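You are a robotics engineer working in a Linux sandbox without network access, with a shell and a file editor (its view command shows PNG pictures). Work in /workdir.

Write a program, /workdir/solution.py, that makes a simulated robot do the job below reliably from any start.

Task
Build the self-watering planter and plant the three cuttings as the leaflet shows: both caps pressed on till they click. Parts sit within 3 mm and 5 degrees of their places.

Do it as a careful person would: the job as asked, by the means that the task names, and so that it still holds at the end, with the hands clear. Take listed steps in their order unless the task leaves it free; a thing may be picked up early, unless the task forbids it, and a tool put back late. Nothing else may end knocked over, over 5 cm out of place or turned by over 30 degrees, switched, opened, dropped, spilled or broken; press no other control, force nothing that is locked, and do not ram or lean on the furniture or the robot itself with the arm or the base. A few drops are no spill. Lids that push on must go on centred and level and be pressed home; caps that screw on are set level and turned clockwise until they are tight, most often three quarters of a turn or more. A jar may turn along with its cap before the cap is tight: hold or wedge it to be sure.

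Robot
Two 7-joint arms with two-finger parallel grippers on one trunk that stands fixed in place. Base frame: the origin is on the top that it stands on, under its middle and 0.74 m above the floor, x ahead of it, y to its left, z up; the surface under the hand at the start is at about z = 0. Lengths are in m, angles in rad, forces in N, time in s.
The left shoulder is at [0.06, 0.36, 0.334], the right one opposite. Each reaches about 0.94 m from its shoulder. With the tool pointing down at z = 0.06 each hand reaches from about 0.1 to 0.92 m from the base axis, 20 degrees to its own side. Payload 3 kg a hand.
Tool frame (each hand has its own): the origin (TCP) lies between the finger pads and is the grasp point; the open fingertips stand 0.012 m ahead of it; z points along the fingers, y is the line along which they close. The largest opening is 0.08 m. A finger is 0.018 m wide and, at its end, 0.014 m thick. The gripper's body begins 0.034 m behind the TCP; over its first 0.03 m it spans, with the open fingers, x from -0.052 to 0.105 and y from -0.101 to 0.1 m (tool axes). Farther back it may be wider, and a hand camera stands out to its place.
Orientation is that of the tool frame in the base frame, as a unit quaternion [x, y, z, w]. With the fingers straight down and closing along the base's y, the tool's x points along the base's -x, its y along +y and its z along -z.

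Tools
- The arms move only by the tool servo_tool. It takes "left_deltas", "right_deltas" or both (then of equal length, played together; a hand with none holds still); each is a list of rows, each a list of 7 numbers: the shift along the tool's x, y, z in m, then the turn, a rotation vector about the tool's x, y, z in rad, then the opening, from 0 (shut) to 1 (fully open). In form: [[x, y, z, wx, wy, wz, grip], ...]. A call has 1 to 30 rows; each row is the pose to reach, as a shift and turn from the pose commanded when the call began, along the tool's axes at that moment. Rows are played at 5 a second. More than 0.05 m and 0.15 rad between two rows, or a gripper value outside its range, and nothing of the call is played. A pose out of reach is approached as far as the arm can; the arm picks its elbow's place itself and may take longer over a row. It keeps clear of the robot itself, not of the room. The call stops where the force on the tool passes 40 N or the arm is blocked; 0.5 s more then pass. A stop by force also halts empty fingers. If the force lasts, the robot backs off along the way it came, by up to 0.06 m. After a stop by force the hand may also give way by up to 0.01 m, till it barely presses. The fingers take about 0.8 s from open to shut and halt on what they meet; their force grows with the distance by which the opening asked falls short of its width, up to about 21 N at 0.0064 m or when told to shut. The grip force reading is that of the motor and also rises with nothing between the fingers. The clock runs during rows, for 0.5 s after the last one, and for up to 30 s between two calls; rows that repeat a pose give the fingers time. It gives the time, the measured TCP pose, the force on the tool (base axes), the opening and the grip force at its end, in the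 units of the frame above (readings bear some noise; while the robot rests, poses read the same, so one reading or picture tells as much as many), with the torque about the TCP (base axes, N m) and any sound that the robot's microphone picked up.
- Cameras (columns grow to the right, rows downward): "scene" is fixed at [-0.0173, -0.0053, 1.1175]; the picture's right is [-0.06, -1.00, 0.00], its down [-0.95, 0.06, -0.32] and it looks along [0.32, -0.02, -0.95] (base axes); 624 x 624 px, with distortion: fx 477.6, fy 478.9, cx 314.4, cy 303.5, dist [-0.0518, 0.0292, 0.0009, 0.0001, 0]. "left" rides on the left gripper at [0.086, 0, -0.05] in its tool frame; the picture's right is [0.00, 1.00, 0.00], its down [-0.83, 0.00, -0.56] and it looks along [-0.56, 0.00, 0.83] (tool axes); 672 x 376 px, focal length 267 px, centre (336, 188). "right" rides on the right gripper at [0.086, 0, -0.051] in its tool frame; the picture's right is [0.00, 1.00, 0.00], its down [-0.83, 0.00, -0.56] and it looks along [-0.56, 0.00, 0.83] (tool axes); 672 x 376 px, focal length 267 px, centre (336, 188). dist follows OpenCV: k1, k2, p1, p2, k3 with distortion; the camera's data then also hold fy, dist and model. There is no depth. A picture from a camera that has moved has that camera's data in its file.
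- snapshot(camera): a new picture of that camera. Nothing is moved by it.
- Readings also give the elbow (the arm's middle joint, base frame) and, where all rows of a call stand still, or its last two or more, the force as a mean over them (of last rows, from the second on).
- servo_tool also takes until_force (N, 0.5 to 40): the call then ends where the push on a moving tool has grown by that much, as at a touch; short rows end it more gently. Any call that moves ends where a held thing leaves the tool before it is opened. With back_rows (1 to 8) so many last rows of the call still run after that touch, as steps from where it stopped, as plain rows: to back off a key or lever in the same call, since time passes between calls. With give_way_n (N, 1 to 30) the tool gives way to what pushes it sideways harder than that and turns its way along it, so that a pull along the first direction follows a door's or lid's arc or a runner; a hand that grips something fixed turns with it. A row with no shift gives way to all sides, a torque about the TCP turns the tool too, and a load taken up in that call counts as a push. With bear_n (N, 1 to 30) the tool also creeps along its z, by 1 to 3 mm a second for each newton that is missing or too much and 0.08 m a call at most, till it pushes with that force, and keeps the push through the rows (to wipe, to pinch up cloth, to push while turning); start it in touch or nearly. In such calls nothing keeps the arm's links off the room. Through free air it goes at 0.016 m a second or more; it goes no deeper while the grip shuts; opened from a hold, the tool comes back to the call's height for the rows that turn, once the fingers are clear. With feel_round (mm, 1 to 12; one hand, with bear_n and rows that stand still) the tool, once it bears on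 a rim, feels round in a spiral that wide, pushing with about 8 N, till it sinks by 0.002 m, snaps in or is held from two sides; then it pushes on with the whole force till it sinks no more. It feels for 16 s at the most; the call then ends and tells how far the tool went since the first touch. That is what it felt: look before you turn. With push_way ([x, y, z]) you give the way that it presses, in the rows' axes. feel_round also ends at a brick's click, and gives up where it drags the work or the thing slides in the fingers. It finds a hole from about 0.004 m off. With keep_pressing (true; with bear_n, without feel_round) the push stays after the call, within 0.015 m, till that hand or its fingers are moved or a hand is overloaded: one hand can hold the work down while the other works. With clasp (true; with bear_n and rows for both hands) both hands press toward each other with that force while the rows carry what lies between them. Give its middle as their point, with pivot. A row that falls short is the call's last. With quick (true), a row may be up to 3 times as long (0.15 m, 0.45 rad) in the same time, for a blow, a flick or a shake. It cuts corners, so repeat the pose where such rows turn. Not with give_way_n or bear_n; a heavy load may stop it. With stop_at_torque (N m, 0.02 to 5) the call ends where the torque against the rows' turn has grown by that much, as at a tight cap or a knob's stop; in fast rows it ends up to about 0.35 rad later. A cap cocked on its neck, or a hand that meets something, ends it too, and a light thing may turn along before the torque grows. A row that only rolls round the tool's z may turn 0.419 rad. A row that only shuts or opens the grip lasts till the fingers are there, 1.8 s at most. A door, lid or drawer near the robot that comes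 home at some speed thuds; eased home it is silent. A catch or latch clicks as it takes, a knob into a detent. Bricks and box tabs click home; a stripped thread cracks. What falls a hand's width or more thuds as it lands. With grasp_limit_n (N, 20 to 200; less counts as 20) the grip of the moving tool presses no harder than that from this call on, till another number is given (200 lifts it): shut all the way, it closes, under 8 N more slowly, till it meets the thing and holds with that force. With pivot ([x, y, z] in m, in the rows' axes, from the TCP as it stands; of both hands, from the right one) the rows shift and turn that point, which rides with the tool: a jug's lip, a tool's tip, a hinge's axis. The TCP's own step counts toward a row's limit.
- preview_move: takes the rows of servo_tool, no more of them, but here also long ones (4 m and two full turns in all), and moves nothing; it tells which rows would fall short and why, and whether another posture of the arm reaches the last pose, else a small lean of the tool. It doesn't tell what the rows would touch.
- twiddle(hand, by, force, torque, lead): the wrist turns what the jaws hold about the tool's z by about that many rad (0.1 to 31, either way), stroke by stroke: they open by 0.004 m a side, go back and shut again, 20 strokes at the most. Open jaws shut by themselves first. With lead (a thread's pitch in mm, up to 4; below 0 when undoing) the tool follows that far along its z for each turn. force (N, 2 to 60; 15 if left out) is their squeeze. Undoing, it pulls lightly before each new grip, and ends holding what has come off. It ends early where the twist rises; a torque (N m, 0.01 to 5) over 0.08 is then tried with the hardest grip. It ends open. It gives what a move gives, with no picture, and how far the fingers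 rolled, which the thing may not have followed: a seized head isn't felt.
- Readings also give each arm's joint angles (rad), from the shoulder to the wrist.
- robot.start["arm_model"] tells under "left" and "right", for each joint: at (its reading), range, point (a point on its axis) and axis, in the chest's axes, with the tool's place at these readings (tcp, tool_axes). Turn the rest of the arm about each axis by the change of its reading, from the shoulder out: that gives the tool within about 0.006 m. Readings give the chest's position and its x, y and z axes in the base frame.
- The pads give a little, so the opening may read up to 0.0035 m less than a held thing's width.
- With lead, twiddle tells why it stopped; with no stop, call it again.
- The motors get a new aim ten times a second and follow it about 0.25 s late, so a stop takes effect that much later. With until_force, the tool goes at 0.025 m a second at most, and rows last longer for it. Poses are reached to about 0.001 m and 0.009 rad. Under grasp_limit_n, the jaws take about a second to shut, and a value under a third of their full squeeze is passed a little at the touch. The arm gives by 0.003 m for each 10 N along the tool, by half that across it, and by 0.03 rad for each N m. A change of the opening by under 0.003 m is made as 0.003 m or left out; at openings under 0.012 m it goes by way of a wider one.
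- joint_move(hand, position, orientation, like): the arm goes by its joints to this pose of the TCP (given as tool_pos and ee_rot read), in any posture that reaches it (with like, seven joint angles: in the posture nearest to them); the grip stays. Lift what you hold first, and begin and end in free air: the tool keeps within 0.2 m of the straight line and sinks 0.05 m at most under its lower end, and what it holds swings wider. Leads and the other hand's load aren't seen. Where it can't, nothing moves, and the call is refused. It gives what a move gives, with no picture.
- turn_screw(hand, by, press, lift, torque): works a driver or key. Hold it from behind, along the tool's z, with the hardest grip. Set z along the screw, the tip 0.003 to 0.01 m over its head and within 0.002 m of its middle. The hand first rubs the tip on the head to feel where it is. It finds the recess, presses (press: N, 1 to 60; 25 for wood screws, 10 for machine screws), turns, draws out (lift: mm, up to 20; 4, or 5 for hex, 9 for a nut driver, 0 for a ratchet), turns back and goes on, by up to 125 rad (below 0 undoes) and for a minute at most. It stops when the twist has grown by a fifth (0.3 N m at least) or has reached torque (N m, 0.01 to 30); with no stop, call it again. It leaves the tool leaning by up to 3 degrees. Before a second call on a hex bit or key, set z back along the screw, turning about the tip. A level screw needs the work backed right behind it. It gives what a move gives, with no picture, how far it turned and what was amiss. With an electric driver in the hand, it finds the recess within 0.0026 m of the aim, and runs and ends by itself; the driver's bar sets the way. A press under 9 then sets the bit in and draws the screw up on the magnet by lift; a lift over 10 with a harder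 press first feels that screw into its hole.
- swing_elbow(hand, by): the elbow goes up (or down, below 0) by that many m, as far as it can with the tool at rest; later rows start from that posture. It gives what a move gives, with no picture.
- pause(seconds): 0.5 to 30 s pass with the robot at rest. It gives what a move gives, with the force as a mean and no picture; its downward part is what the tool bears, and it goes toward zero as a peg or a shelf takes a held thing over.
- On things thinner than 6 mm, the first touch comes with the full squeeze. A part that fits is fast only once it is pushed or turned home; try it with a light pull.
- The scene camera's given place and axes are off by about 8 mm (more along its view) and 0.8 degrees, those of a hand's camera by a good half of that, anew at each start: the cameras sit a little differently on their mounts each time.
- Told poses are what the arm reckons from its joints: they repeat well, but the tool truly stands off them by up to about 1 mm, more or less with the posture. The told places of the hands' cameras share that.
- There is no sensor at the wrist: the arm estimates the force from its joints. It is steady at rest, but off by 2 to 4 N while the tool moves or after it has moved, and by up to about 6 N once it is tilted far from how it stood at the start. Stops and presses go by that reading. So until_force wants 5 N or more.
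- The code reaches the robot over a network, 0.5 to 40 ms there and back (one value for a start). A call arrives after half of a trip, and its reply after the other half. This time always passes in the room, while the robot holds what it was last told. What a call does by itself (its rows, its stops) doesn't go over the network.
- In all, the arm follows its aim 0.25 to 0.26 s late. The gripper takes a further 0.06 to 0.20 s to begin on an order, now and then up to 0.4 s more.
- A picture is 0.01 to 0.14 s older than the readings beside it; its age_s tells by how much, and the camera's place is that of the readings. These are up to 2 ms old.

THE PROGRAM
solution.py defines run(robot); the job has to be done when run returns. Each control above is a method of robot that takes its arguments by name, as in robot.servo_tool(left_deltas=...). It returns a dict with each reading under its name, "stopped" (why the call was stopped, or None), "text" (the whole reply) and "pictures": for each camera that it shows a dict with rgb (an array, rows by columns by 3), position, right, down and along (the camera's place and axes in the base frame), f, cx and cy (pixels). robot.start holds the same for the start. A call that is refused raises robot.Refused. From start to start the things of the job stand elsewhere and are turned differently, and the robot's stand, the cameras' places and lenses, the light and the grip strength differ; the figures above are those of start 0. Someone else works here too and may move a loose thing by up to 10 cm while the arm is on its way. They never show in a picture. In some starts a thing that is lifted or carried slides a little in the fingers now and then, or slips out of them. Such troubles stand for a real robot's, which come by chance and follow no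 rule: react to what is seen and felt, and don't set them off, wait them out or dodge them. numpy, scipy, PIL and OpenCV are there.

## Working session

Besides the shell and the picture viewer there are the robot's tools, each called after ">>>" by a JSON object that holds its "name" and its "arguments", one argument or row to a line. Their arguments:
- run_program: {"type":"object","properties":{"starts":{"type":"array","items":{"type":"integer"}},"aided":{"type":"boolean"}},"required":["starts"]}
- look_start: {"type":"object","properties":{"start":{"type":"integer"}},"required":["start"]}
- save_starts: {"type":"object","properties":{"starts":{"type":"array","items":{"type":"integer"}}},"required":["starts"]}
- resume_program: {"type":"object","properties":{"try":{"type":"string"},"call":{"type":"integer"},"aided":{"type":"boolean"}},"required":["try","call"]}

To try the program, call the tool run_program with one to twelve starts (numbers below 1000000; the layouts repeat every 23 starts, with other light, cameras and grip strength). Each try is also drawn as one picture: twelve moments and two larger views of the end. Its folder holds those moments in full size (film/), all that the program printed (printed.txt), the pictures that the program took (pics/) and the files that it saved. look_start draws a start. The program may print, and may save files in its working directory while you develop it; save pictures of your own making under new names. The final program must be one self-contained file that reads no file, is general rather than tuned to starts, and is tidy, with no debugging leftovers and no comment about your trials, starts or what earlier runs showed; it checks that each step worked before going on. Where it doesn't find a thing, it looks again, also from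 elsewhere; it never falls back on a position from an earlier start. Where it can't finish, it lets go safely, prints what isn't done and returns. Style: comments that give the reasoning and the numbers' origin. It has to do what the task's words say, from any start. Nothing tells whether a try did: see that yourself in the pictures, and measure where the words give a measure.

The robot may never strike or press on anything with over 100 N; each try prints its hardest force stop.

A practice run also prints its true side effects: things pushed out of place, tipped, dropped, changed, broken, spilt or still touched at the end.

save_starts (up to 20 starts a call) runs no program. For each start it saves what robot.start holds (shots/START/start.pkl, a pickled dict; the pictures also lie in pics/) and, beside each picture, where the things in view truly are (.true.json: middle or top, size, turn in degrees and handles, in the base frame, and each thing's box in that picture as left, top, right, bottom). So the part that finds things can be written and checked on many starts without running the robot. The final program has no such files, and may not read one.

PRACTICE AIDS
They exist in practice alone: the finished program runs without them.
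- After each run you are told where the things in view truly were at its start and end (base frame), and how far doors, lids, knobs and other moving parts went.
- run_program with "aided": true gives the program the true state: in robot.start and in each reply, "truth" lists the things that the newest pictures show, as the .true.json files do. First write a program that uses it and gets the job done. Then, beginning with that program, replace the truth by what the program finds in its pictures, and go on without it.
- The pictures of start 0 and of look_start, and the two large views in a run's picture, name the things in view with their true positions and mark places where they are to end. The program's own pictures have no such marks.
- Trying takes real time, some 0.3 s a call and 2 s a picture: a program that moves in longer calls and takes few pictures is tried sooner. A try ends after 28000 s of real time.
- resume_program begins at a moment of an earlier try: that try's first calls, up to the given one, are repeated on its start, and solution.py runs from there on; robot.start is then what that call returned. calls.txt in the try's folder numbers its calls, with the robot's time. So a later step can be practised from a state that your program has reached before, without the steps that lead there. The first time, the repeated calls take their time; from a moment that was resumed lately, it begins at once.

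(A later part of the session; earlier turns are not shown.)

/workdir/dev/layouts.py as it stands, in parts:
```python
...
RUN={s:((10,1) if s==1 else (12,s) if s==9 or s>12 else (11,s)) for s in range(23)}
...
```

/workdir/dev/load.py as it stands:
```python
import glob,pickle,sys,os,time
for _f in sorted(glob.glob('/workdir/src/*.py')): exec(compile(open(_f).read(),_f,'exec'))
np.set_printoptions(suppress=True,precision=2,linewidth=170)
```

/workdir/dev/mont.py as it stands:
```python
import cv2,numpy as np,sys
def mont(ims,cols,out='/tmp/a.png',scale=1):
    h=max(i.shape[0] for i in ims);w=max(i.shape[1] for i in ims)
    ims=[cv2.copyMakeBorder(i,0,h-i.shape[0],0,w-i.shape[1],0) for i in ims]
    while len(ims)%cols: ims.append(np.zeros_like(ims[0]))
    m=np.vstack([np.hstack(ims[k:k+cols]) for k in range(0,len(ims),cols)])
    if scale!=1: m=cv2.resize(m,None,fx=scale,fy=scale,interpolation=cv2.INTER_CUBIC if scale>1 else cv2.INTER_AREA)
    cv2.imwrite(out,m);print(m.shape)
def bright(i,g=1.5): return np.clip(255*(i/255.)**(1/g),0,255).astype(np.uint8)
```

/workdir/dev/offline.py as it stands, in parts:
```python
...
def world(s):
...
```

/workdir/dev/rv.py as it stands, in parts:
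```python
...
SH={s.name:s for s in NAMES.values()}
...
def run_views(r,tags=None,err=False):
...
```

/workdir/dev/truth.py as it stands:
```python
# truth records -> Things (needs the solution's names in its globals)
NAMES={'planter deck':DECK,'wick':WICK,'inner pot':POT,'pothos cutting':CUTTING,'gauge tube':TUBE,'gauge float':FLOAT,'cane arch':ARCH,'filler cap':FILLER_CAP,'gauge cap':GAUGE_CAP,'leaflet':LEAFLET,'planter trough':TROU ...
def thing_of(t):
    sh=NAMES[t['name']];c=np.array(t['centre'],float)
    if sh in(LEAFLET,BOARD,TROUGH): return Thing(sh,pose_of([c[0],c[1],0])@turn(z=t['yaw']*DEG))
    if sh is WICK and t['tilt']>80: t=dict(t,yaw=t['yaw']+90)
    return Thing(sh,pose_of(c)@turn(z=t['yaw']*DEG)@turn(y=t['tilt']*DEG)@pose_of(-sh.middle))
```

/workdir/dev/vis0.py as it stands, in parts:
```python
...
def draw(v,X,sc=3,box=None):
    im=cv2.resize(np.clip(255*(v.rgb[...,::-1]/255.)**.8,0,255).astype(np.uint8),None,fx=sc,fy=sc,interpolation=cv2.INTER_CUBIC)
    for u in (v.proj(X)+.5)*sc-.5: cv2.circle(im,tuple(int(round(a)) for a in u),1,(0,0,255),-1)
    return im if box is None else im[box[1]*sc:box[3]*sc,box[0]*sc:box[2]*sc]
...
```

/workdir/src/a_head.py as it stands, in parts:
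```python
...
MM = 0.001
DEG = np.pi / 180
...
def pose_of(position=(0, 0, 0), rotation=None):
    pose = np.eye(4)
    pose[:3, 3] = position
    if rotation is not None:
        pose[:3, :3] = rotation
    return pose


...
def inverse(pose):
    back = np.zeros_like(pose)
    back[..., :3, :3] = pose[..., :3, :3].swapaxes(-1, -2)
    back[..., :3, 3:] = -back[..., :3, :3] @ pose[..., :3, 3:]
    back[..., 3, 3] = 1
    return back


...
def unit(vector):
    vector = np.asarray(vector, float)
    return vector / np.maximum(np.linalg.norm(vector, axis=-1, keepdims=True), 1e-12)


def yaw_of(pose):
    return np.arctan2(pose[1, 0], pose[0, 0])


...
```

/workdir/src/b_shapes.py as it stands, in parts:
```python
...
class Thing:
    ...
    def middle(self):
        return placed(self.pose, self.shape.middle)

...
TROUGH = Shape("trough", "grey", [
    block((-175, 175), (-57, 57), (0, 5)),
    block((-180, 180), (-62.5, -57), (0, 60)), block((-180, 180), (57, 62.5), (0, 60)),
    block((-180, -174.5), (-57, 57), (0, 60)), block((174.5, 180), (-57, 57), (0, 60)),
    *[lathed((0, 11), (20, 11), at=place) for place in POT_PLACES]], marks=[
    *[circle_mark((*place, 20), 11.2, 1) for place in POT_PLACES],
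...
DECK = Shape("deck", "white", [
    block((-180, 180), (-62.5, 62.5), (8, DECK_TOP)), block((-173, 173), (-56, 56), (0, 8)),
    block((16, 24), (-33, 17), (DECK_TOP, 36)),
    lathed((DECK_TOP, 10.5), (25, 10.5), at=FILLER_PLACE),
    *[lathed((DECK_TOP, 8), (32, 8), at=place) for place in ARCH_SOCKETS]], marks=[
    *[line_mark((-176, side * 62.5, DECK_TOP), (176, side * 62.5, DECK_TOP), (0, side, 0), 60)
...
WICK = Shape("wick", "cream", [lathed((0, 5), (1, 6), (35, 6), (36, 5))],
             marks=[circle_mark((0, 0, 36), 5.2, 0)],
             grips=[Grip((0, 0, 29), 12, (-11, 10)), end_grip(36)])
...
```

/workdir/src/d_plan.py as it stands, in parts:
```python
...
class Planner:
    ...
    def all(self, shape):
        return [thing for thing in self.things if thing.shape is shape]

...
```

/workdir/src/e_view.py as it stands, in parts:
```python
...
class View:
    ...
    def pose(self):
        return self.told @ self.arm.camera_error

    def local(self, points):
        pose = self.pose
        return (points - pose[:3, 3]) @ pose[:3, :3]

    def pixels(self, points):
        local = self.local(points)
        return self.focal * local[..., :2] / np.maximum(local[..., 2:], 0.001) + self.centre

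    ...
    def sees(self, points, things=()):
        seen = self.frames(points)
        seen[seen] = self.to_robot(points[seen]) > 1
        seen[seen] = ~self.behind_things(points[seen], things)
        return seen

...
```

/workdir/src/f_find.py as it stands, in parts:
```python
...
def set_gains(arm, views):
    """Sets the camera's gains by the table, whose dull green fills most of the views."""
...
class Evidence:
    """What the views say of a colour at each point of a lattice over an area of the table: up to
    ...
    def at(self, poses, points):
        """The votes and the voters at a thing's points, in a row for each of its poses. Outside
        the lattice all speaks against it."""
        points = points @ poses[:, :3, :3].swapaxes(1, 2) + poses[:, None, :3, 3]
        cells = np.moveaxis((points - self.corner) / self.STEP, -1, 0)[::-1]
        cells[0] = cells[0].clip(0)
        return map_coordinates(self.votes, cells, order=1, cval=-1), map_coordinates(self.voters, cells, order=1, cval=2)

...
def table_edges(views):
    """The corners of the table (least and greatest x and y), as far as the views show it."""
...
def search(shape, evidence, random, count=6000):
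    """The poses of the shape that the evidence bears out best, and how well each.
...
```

View /tmp/a.png

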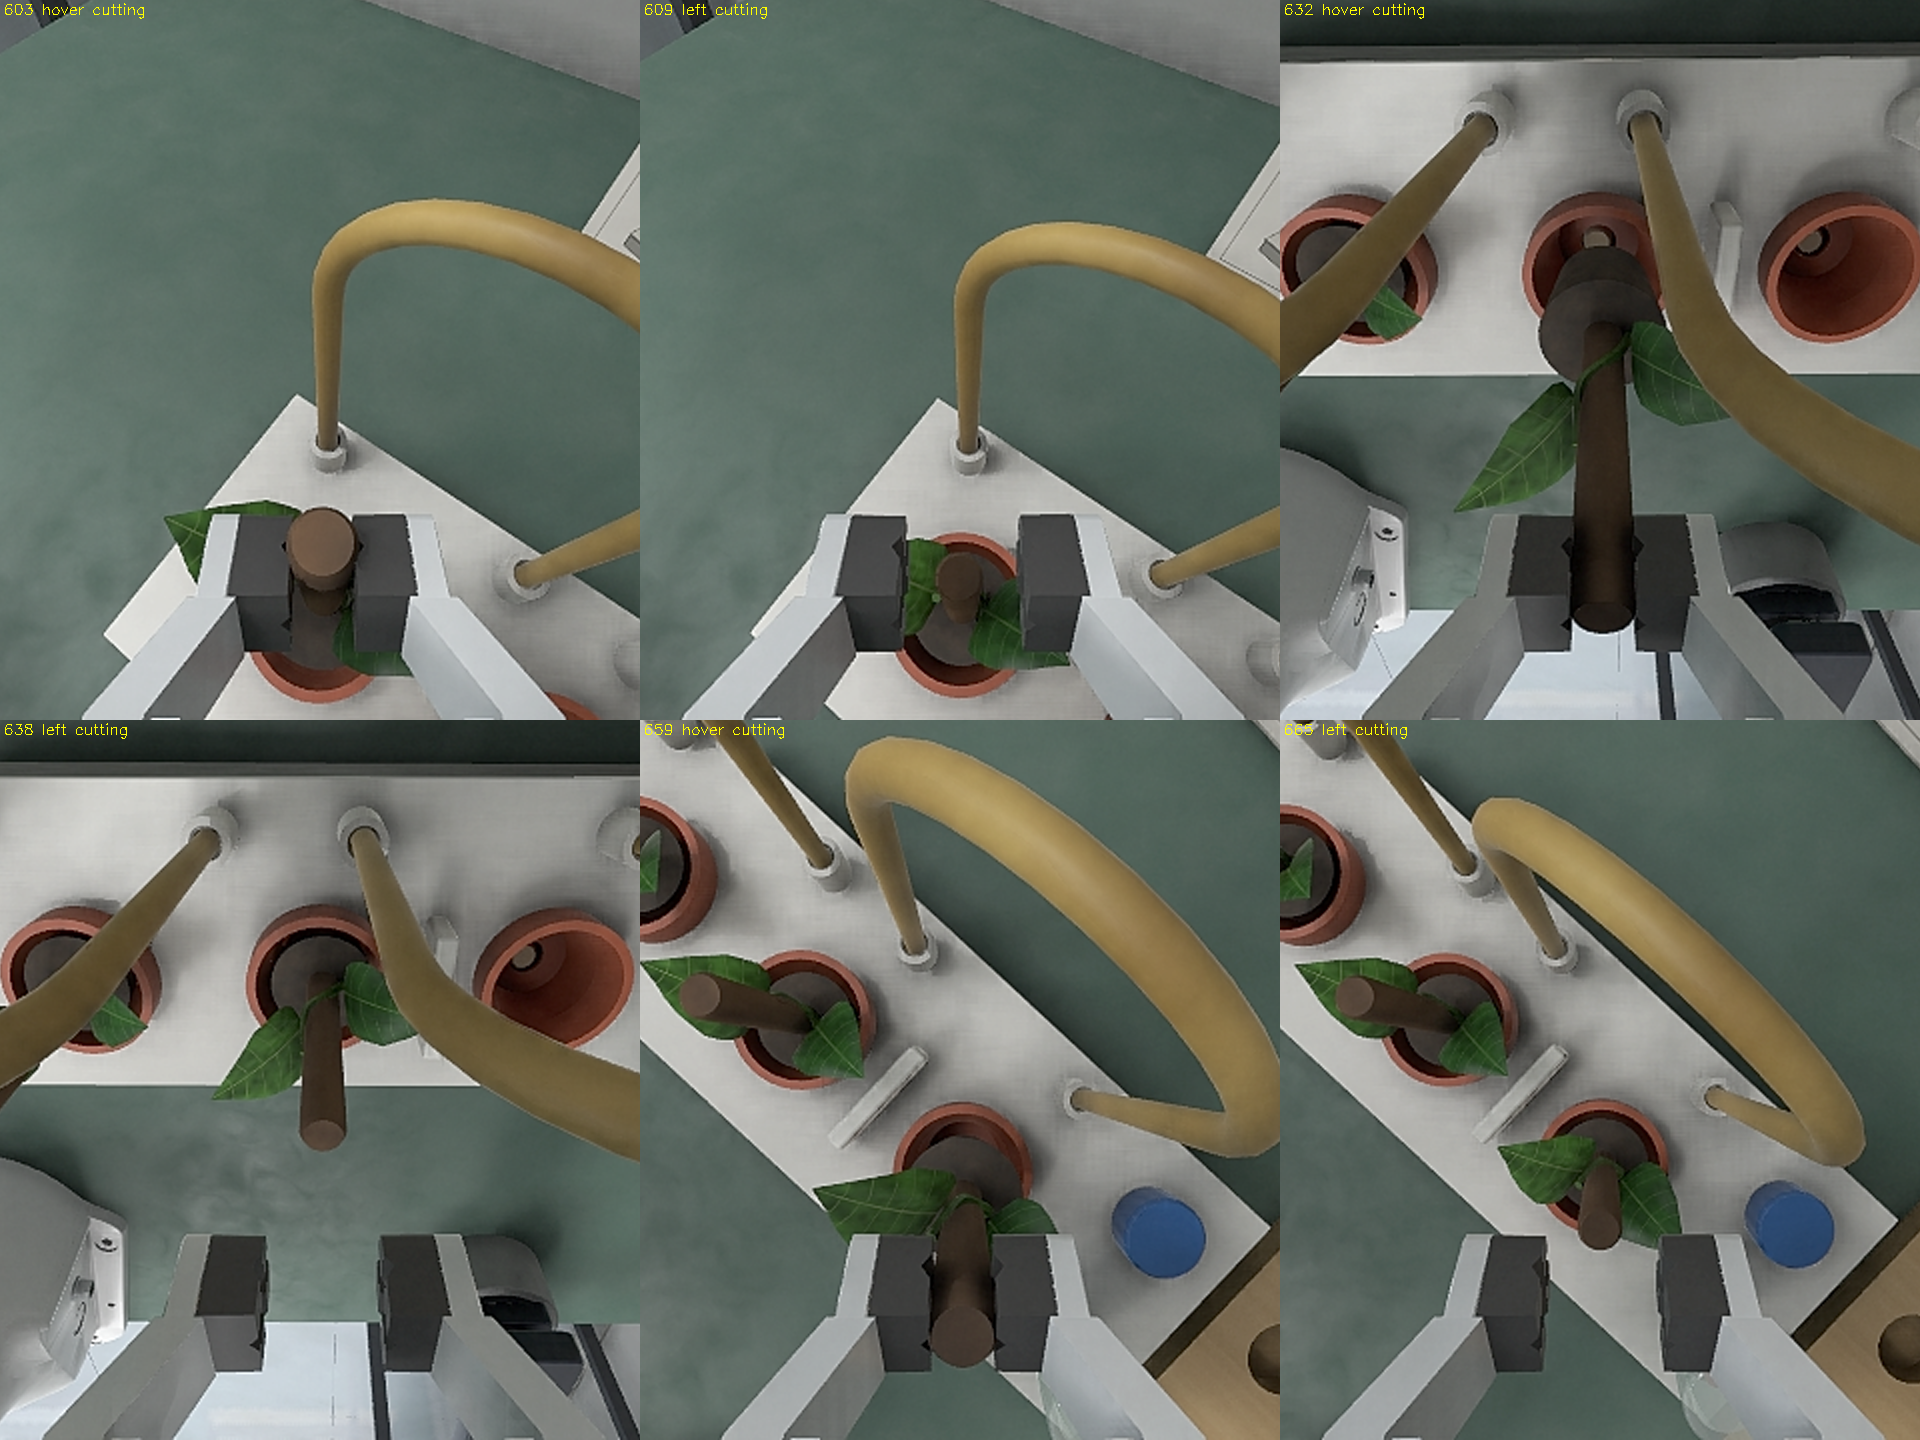

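```bash
cd /workdir; export OMP_NUM_THREADS=1; cat > dev/closeup.py <<'EOF'
# ./py dev/closeup.py run start tag shapename [half] [scale] [cols]: crops round the true/mapped thing
from rv import *
r=(int(sys.argv[1]),int(sys.argv[2]));key=sys.argv[3];sh=SH[sys.argv[4]];h=int(sys.argv[5]) if len(sys.argv)>5 else 60;sc=int(sys.argv[6]) if len(sys.argv)>6 else 3
V,A,T=run_views(r,tags=key.split('|'),err=True);ims=[]
for v in V:
    v.arm.camera_error=v.e['err']
    c=[t for t in v.things if t.shape is sh]
    if v.held and v.held.shape is sh: c=[v.held]
    if not c: continue
    t=min(c,key=lambda t:np.linalg.norm(v.pixels(t.middle)-v.centre)+1e3*(v.local(t.middle)[2]<0)+300*v.local(t.middle)[2]);u=v.pixels(t.middle).astype(int).clip([h,h],[672-h,376-h])
    im=draw(v,[t] if os.environ.get('OV') else [],sc,(u[0]-h,u[1]-h,u[0]+h,u[1]+h),g=1)
    cv2.putText(im,f'{v.n} {np.degrees(np.arccos(unit(v.pose[:3,3]-t.middle)@t.pose[:3,2])):.0f}',(3,14),0,.5,(0,255,255));ims.append(im)
mont(ims,int(sys.argv[7]) if len(sys.argv)>7 else 4)
EOF
./py dev/closeup.py 15 0 "gauge cap" "gauge cap" 64 3 5
```

```text
(1152, 1920, 3)
```

View /tmp/a.png

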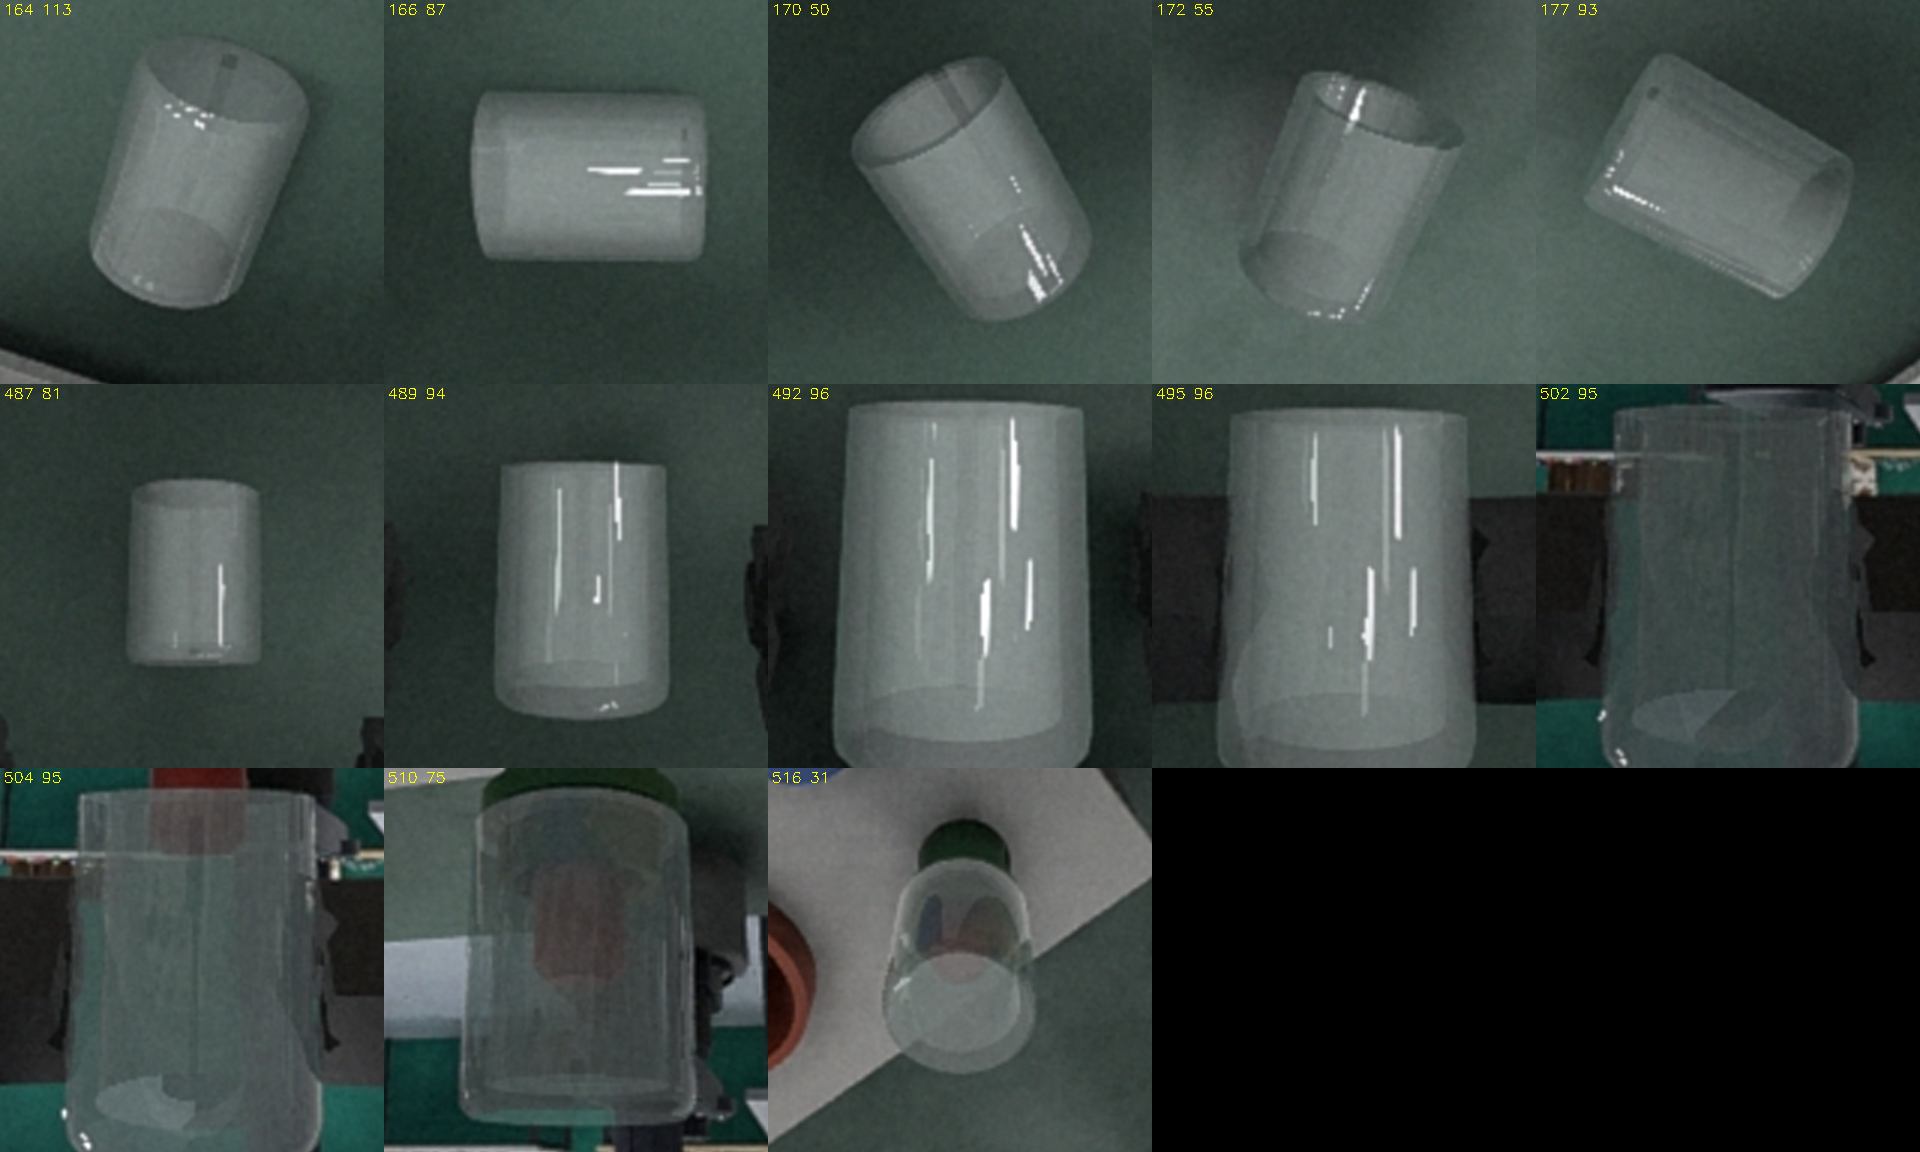

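```bash
cd /workdir; export OMP_NUM_THREADS=1; cat dev/layouts.py | head -30; cat > /tmp/t1.py <<'EOF'
from offline import *
ims=[]
for s in (13,20,14):
    V,A,T=run_views(RUN[s]);P=world(s)
    S=[v for v in V if v.tag=='survey']
    for a in A.values(): set_gains(a,[v for v in S if v.arm is a])
    tb=table_edges(S);rnd=np.random.default_rng(0)
    print(s,RUN[s],len(S),len(V),tb.ravel())
    if s==20:
        for p,m in search(TROUGH,Evidence(S,'grey',[],tb,tb,.07),rnd): print(p[:3,3],yaw_of(p)/DEG,m)
    sh={13:DECK,20:TROUGH,14:WICK}[s]
    t=min(P.all(sh),key=lambda t:t.middle[0])
    print([ (v.n,[r['centre'] for r in v.e['truth'] if NAMES.get(r['name']) is sh and np.linalg.norm(r['centre']-t.middle)<.12]) for v in V][:22])
    vs=sorted([v for v in S if v.sees(t.middle[None])[0]],key=lambda v:v.local(t.middle)[2])[:3]
    ims+=[draw(v,[t],1) for v in vs]+[np.zeros((376,672,3),np.uint8)]*(3-len(vs))
mont(ims,3)
EOF
./py /tmp/t1.py
```

```text
# merged truth per layout
from rv import *
sys.path.insert(0,'/workdir');import tab
RUN={s:((10,1) if s==1 else (12,s) if s==9 or s>12 else (11,s)) for s in range(23)}
def recs(s):
    T=list(pickle.load(open(rundir(RUN[s])+'/dev.pkl','rb'))['truth'])
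    for k in (s,s+23,s+46):
        if os.path.exists(f'/workdir/shots/{k}'):
            for t in tab.things(k):
                if t['name'] in NAMES and not any(o['name']==t['name'] and np.linalg.norm(np.subtract(o['centre'],t['centre']))<.012 for o in T): T.append(t)
    return T
if __name__=='__main__':
    from collections import Counter
    want={'planter deck':1,'wick':3,'inner pot':3,'pothos cutting':3,'gauge tube':1,'gauge float':1,'cane arch':2,'filler cap':1,'gauge cap':1,'leaflet':1,'planter trough':1,'parts board':1}
    for s in range(23):
        T=recs(s);c=Counter(t['name'] for t in T)
        print(s,len(T),{k:c[k]-v for k,v in want.items() if c[k]!=v},[(t['name'],t['tilt']) for t in T if t['tilt']>2 and t['name']!='gauge cap'])
13 (12, 13) 10 20 [-0.03 -0.54  0.77  0.75]
[(5, [[0.316, 0.409, 0.018]]), (7, [[0.316, 0.409, 0.018]]), (11, [[0.316, 0.409, 0.018]]), (15, [[0.316, 0.409, 0.018]]), (19, [[0.316, 0.409, 0.018]]), (21, [[0.316, 0.409, 0.018]]), (25, [[0.316, 0.409, 0.018]]), (29, [[0.316, 0.409, 0.018]]), (31, [[0.316, 0.409, 0.018]]), (35, [[0.316, 0.409, 0.018]]), (37, [[0.316, 0.409, 0.018]]), (42, [[0.316, 0.409, 0.018]]), (44, [[0.316, 0.409, 0.018]]), (46, [[0.316, 0.409, 0.018]]), (50, [[0.316, 0.409, 0.018]]), (54, [[0.316, 0.409, 0.018]]), (56, [[0.316, 0.409, 0.018]]), (58, [[0.316, 0.409, 0.018]]), (60, [[0.316, 0.409, 0.018]]), (62, [[0.316, 0.409, 0.018]])]
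20 (12, 20) 10 20 [-0.03 -0.45  0.78  0.85]
[0.29 0.24 0.  ] -90.22412707782765 0.46340250968933105
[(7, []), (11, []), (13, []), (17, []), (21, []), (23, []), (27, []), (31, []), (33, []), (37, []), (39, []), (44, []), (48, []), (50, []), (54, []), (58, []), (60, []), (62, [[0.295, 0.2, 0.03]]), (64, []), (66, [[0.295, 0.2, 0.03]])]
14 (12, 14) 10 20 [-0.03 -0.54  0.78  0.74]
[(7, []), (11, []), (13, [[0.022, -0.166, 0.018]]), (17, [[0.022, -0.166, 0.018]]), (21, []), (23, []), (27, []), (31, []), (33, []), (37, []), (39, [[0.022, -0.166, 0.018]]), (44, [[0.022, -0.166, 0.018]]), (48, [[0.022, -0.166, 0.018]]), (50, [[0.022, -0.166, 0.018]]), (54, [[0.022, -0.166, 0.018]]), (58, [[0.022, -0.166, 0.018]]), (60, [[0.022, -0.166, 0.018]]), (62, [[0.022, -0.166, 0.018]]), (64, [[0.022, -0.166, 0.018]]), (66, [[0.022, -0.166, 0.018]])]
(1128, 2016, 3)
```

View /tmp/a.png

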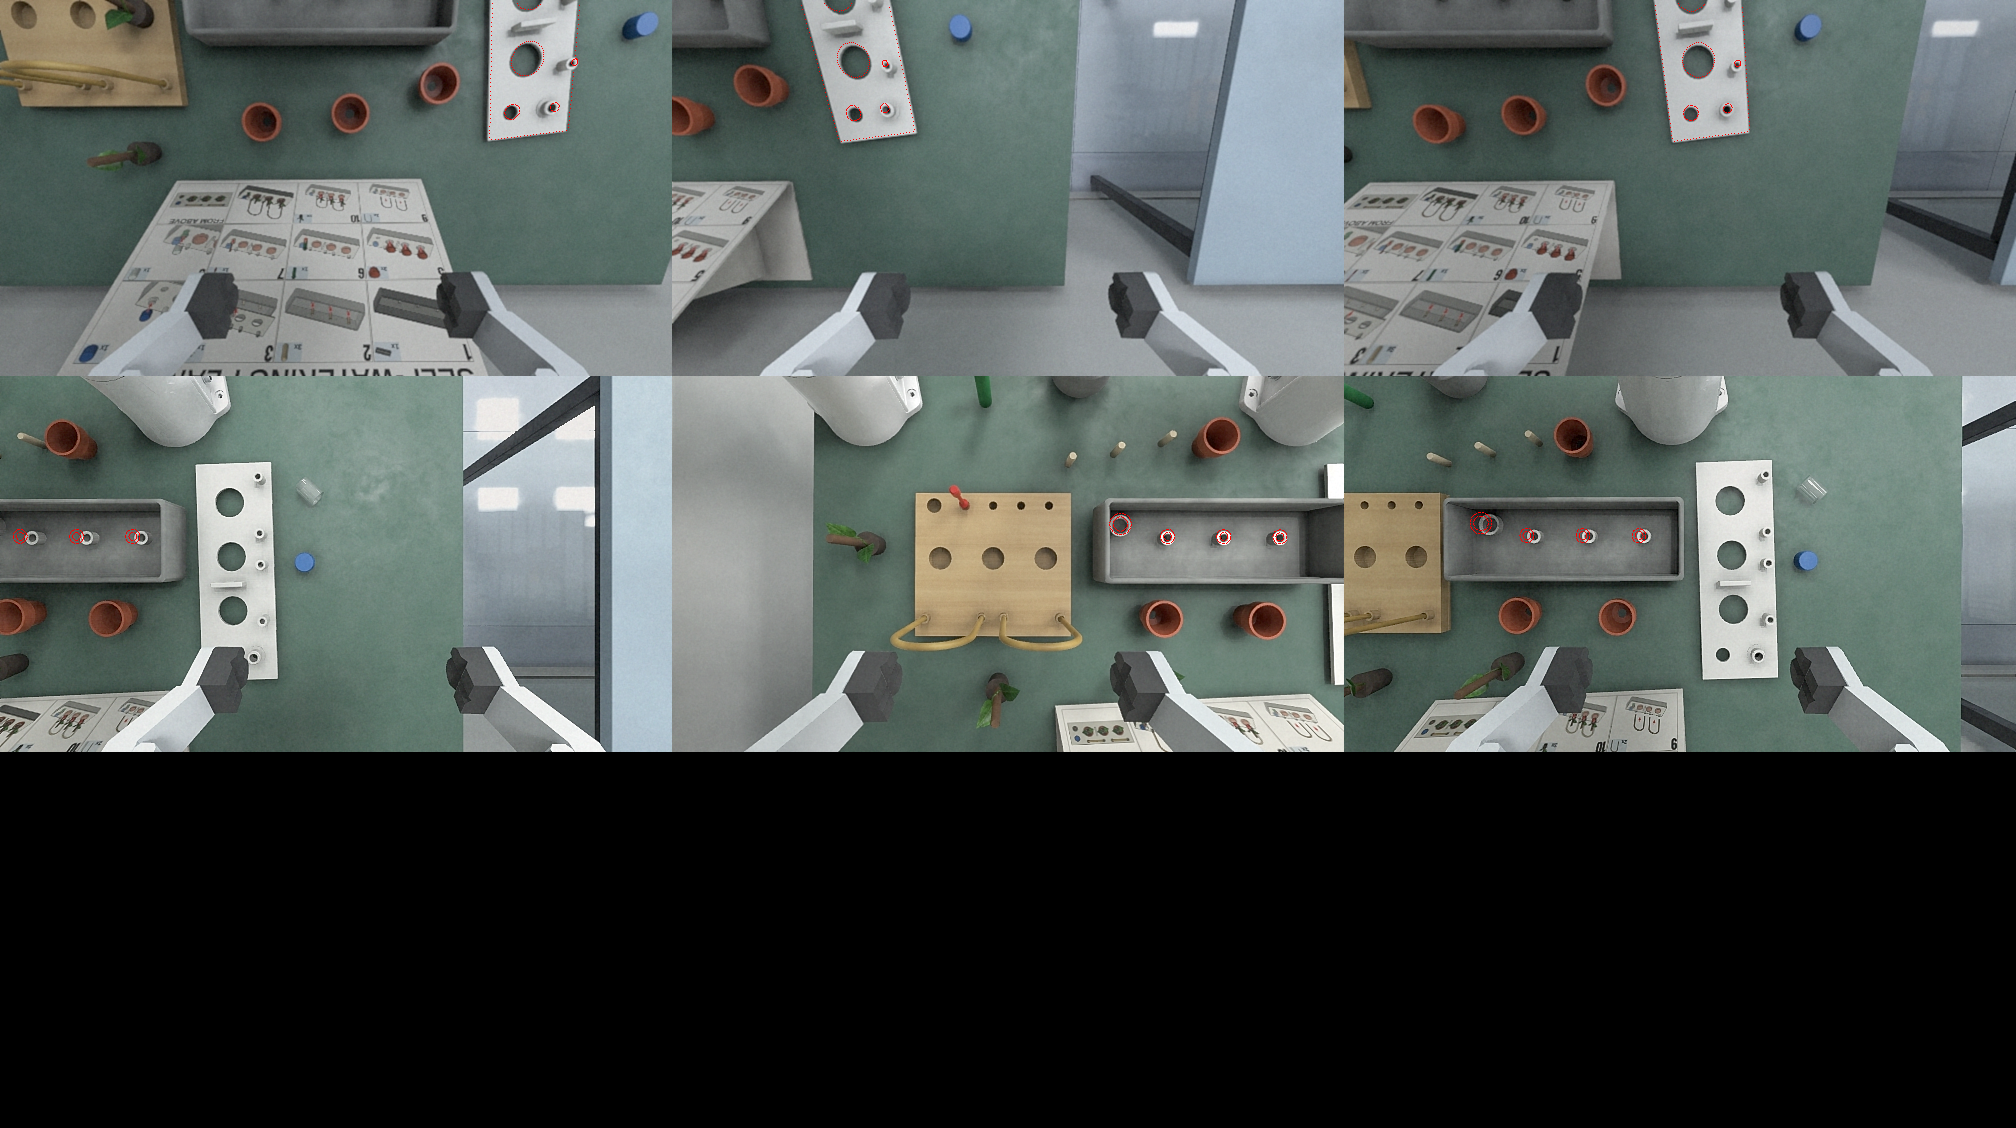

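```bash
cd /workdir; export OMP_NUM_THREADS=1; cat > /tmp/t1.py <<'EOF'
from offline import *
for s,sh in ((13,DECK),(20,TROUGH),(20,DECK),(5,TROUGH),(13,TROUGH)):
    V,A,T=run_views(RUN[s]);P=world(s)
    S=[v for v in V if v.tag=='survey']
    for a in A.values(): set_gains(a,[v for v in S if v.arm is a])
    tb=table_edges(S);rnd=np.random.default_rng(0);t=P.all(sh)[0]
    E=Evidence(S if sh is TROUGH else V,sh.colour,[] if sh is TROUGH else P.all(TROUGH),tb,tb,.07)
    d=np.arange(-100,101,20);poses=np.array([t.pose@pose_of([x*MM,0,0]) for x in d])
    v,n=E.at(poses,sh.probes);hv,hn=E.at(poses,sh.halo)
    print(s,sh.name,len(sh.probes),len(sh.halo));print(' pooled',v.mean(1)/(n.mean(1)+.7));print(' point ',(v/(n+.7)).mean(1));print(' halo  ',(hv.clip(0)/(hn+.7)).mean(1))
    print([ ((inverse(t.pose)@p)[:3,3]/MM).round().tolist()+[round(m,2)] for k in range(3) for p,m in list(search(sh,E,rnd))[:1]])
EOF
./py /tmp/t1.py
```

```text
13 deck 200 200
 pooled [0.64 0.69 0.61 0.54 0.65 0.72 0.59 0.44 0.49 0.51 0.42]
 point  [0.47 0.55 0.49 0.45 0.59 0.7  0.57 0.41 0.44 0.43 0.32]
 halo   [0.09 0.13 0.13 0.1  0.13 0.1  0.16 0.17 0.13 0.12 0.16]
[[-92.0, -4.0, 0.0, np.float64(0.58)], [6.0, -2.0, 0.0, np.float64(0.66)], [6.0, -2.0, 0.0, np.float64(0.66)]]
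20 trough 200 200
 pooled [0.56 0.6  0.63 0.67 0.67 0.69 0.63 0.6  0.57 0.58 0.54]
 point  [0.52 0.56 0.6  0.64 0.64 0.67 0.61 0.58 0.55 0.55 0.51]
 halo   [0.25 0.25 0.26 0.28 0.29 0.29 0.28 0.29 0.29 0.28 0.26]
[[-37.0, -5.0, 0.0, np.float64(0.46)], [-4.0, 2.0, 0.0, np.float64(0.56)], [-2.0, 3.0, 0.0, np.float64(0.54)]]
20 deck 200 200
 pooled [0.43 0.46 0.36 0.34 0.55 0.69 0.53 0.4  0.47 0.5  0.44]
 point  [0.34 0.39 0.33 0.32 0.54 0.68 0.52 0.37 0.41 0.42 0.33]
 halo   [0.09 0.14 0.14 0.12 0.15 0.16 0.2  0.18 0.13 0.14 0.18]
[[4.0, 4.0, 0.0, np.float64(0.62)], [3.0, 5.0, 0.0, np.float64(0.62)], [3.0, 4.0, 0.0, np.float64(0.62)]]
5 trough 200 200
 pooled [0.54 0.58 0.6  0.63 0.66 0.74 0.68 0.66 0.64 0.63 0.6 ]
 point  [0.52 0.56 0.57 0.6  0.64 0.73 0.66 0.64 0.61 0.6  0.56]
 halo   [0.24 0.25 0.25 0.25 0.24 0.26 0.29 0.3  0.29 0.28 0.28]
[[-0.0, -4.0, 0.0, np.float64(0.55)], [1.0, -4.0, 0.0, np.float64(0.55)], [-0.0, -4.0, 0.0, np.float64(0.55)]]
13 trough 200 200
 pooled [0.5  0.52 0.52 0.57 0.63 0.7  0.65 0.63 0.6  0.6  0.57]
 point  [0.48 0.49 0.49 0.54 0.6  0.69 0.63 0.6  0.57 0.56 0.53]
 halo   [0.25 0.24 0.24 0.22 0.22 0.26 0.27 0.29 0.29 0.28 0.27]
[[-0.0, 4.0, 0.0, np.float64(0.56)], [0.0, 3.0, 0.0, np.float64(0.57)], [21.0, 3.0, 0.0, np.float64(0.51)]]
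```

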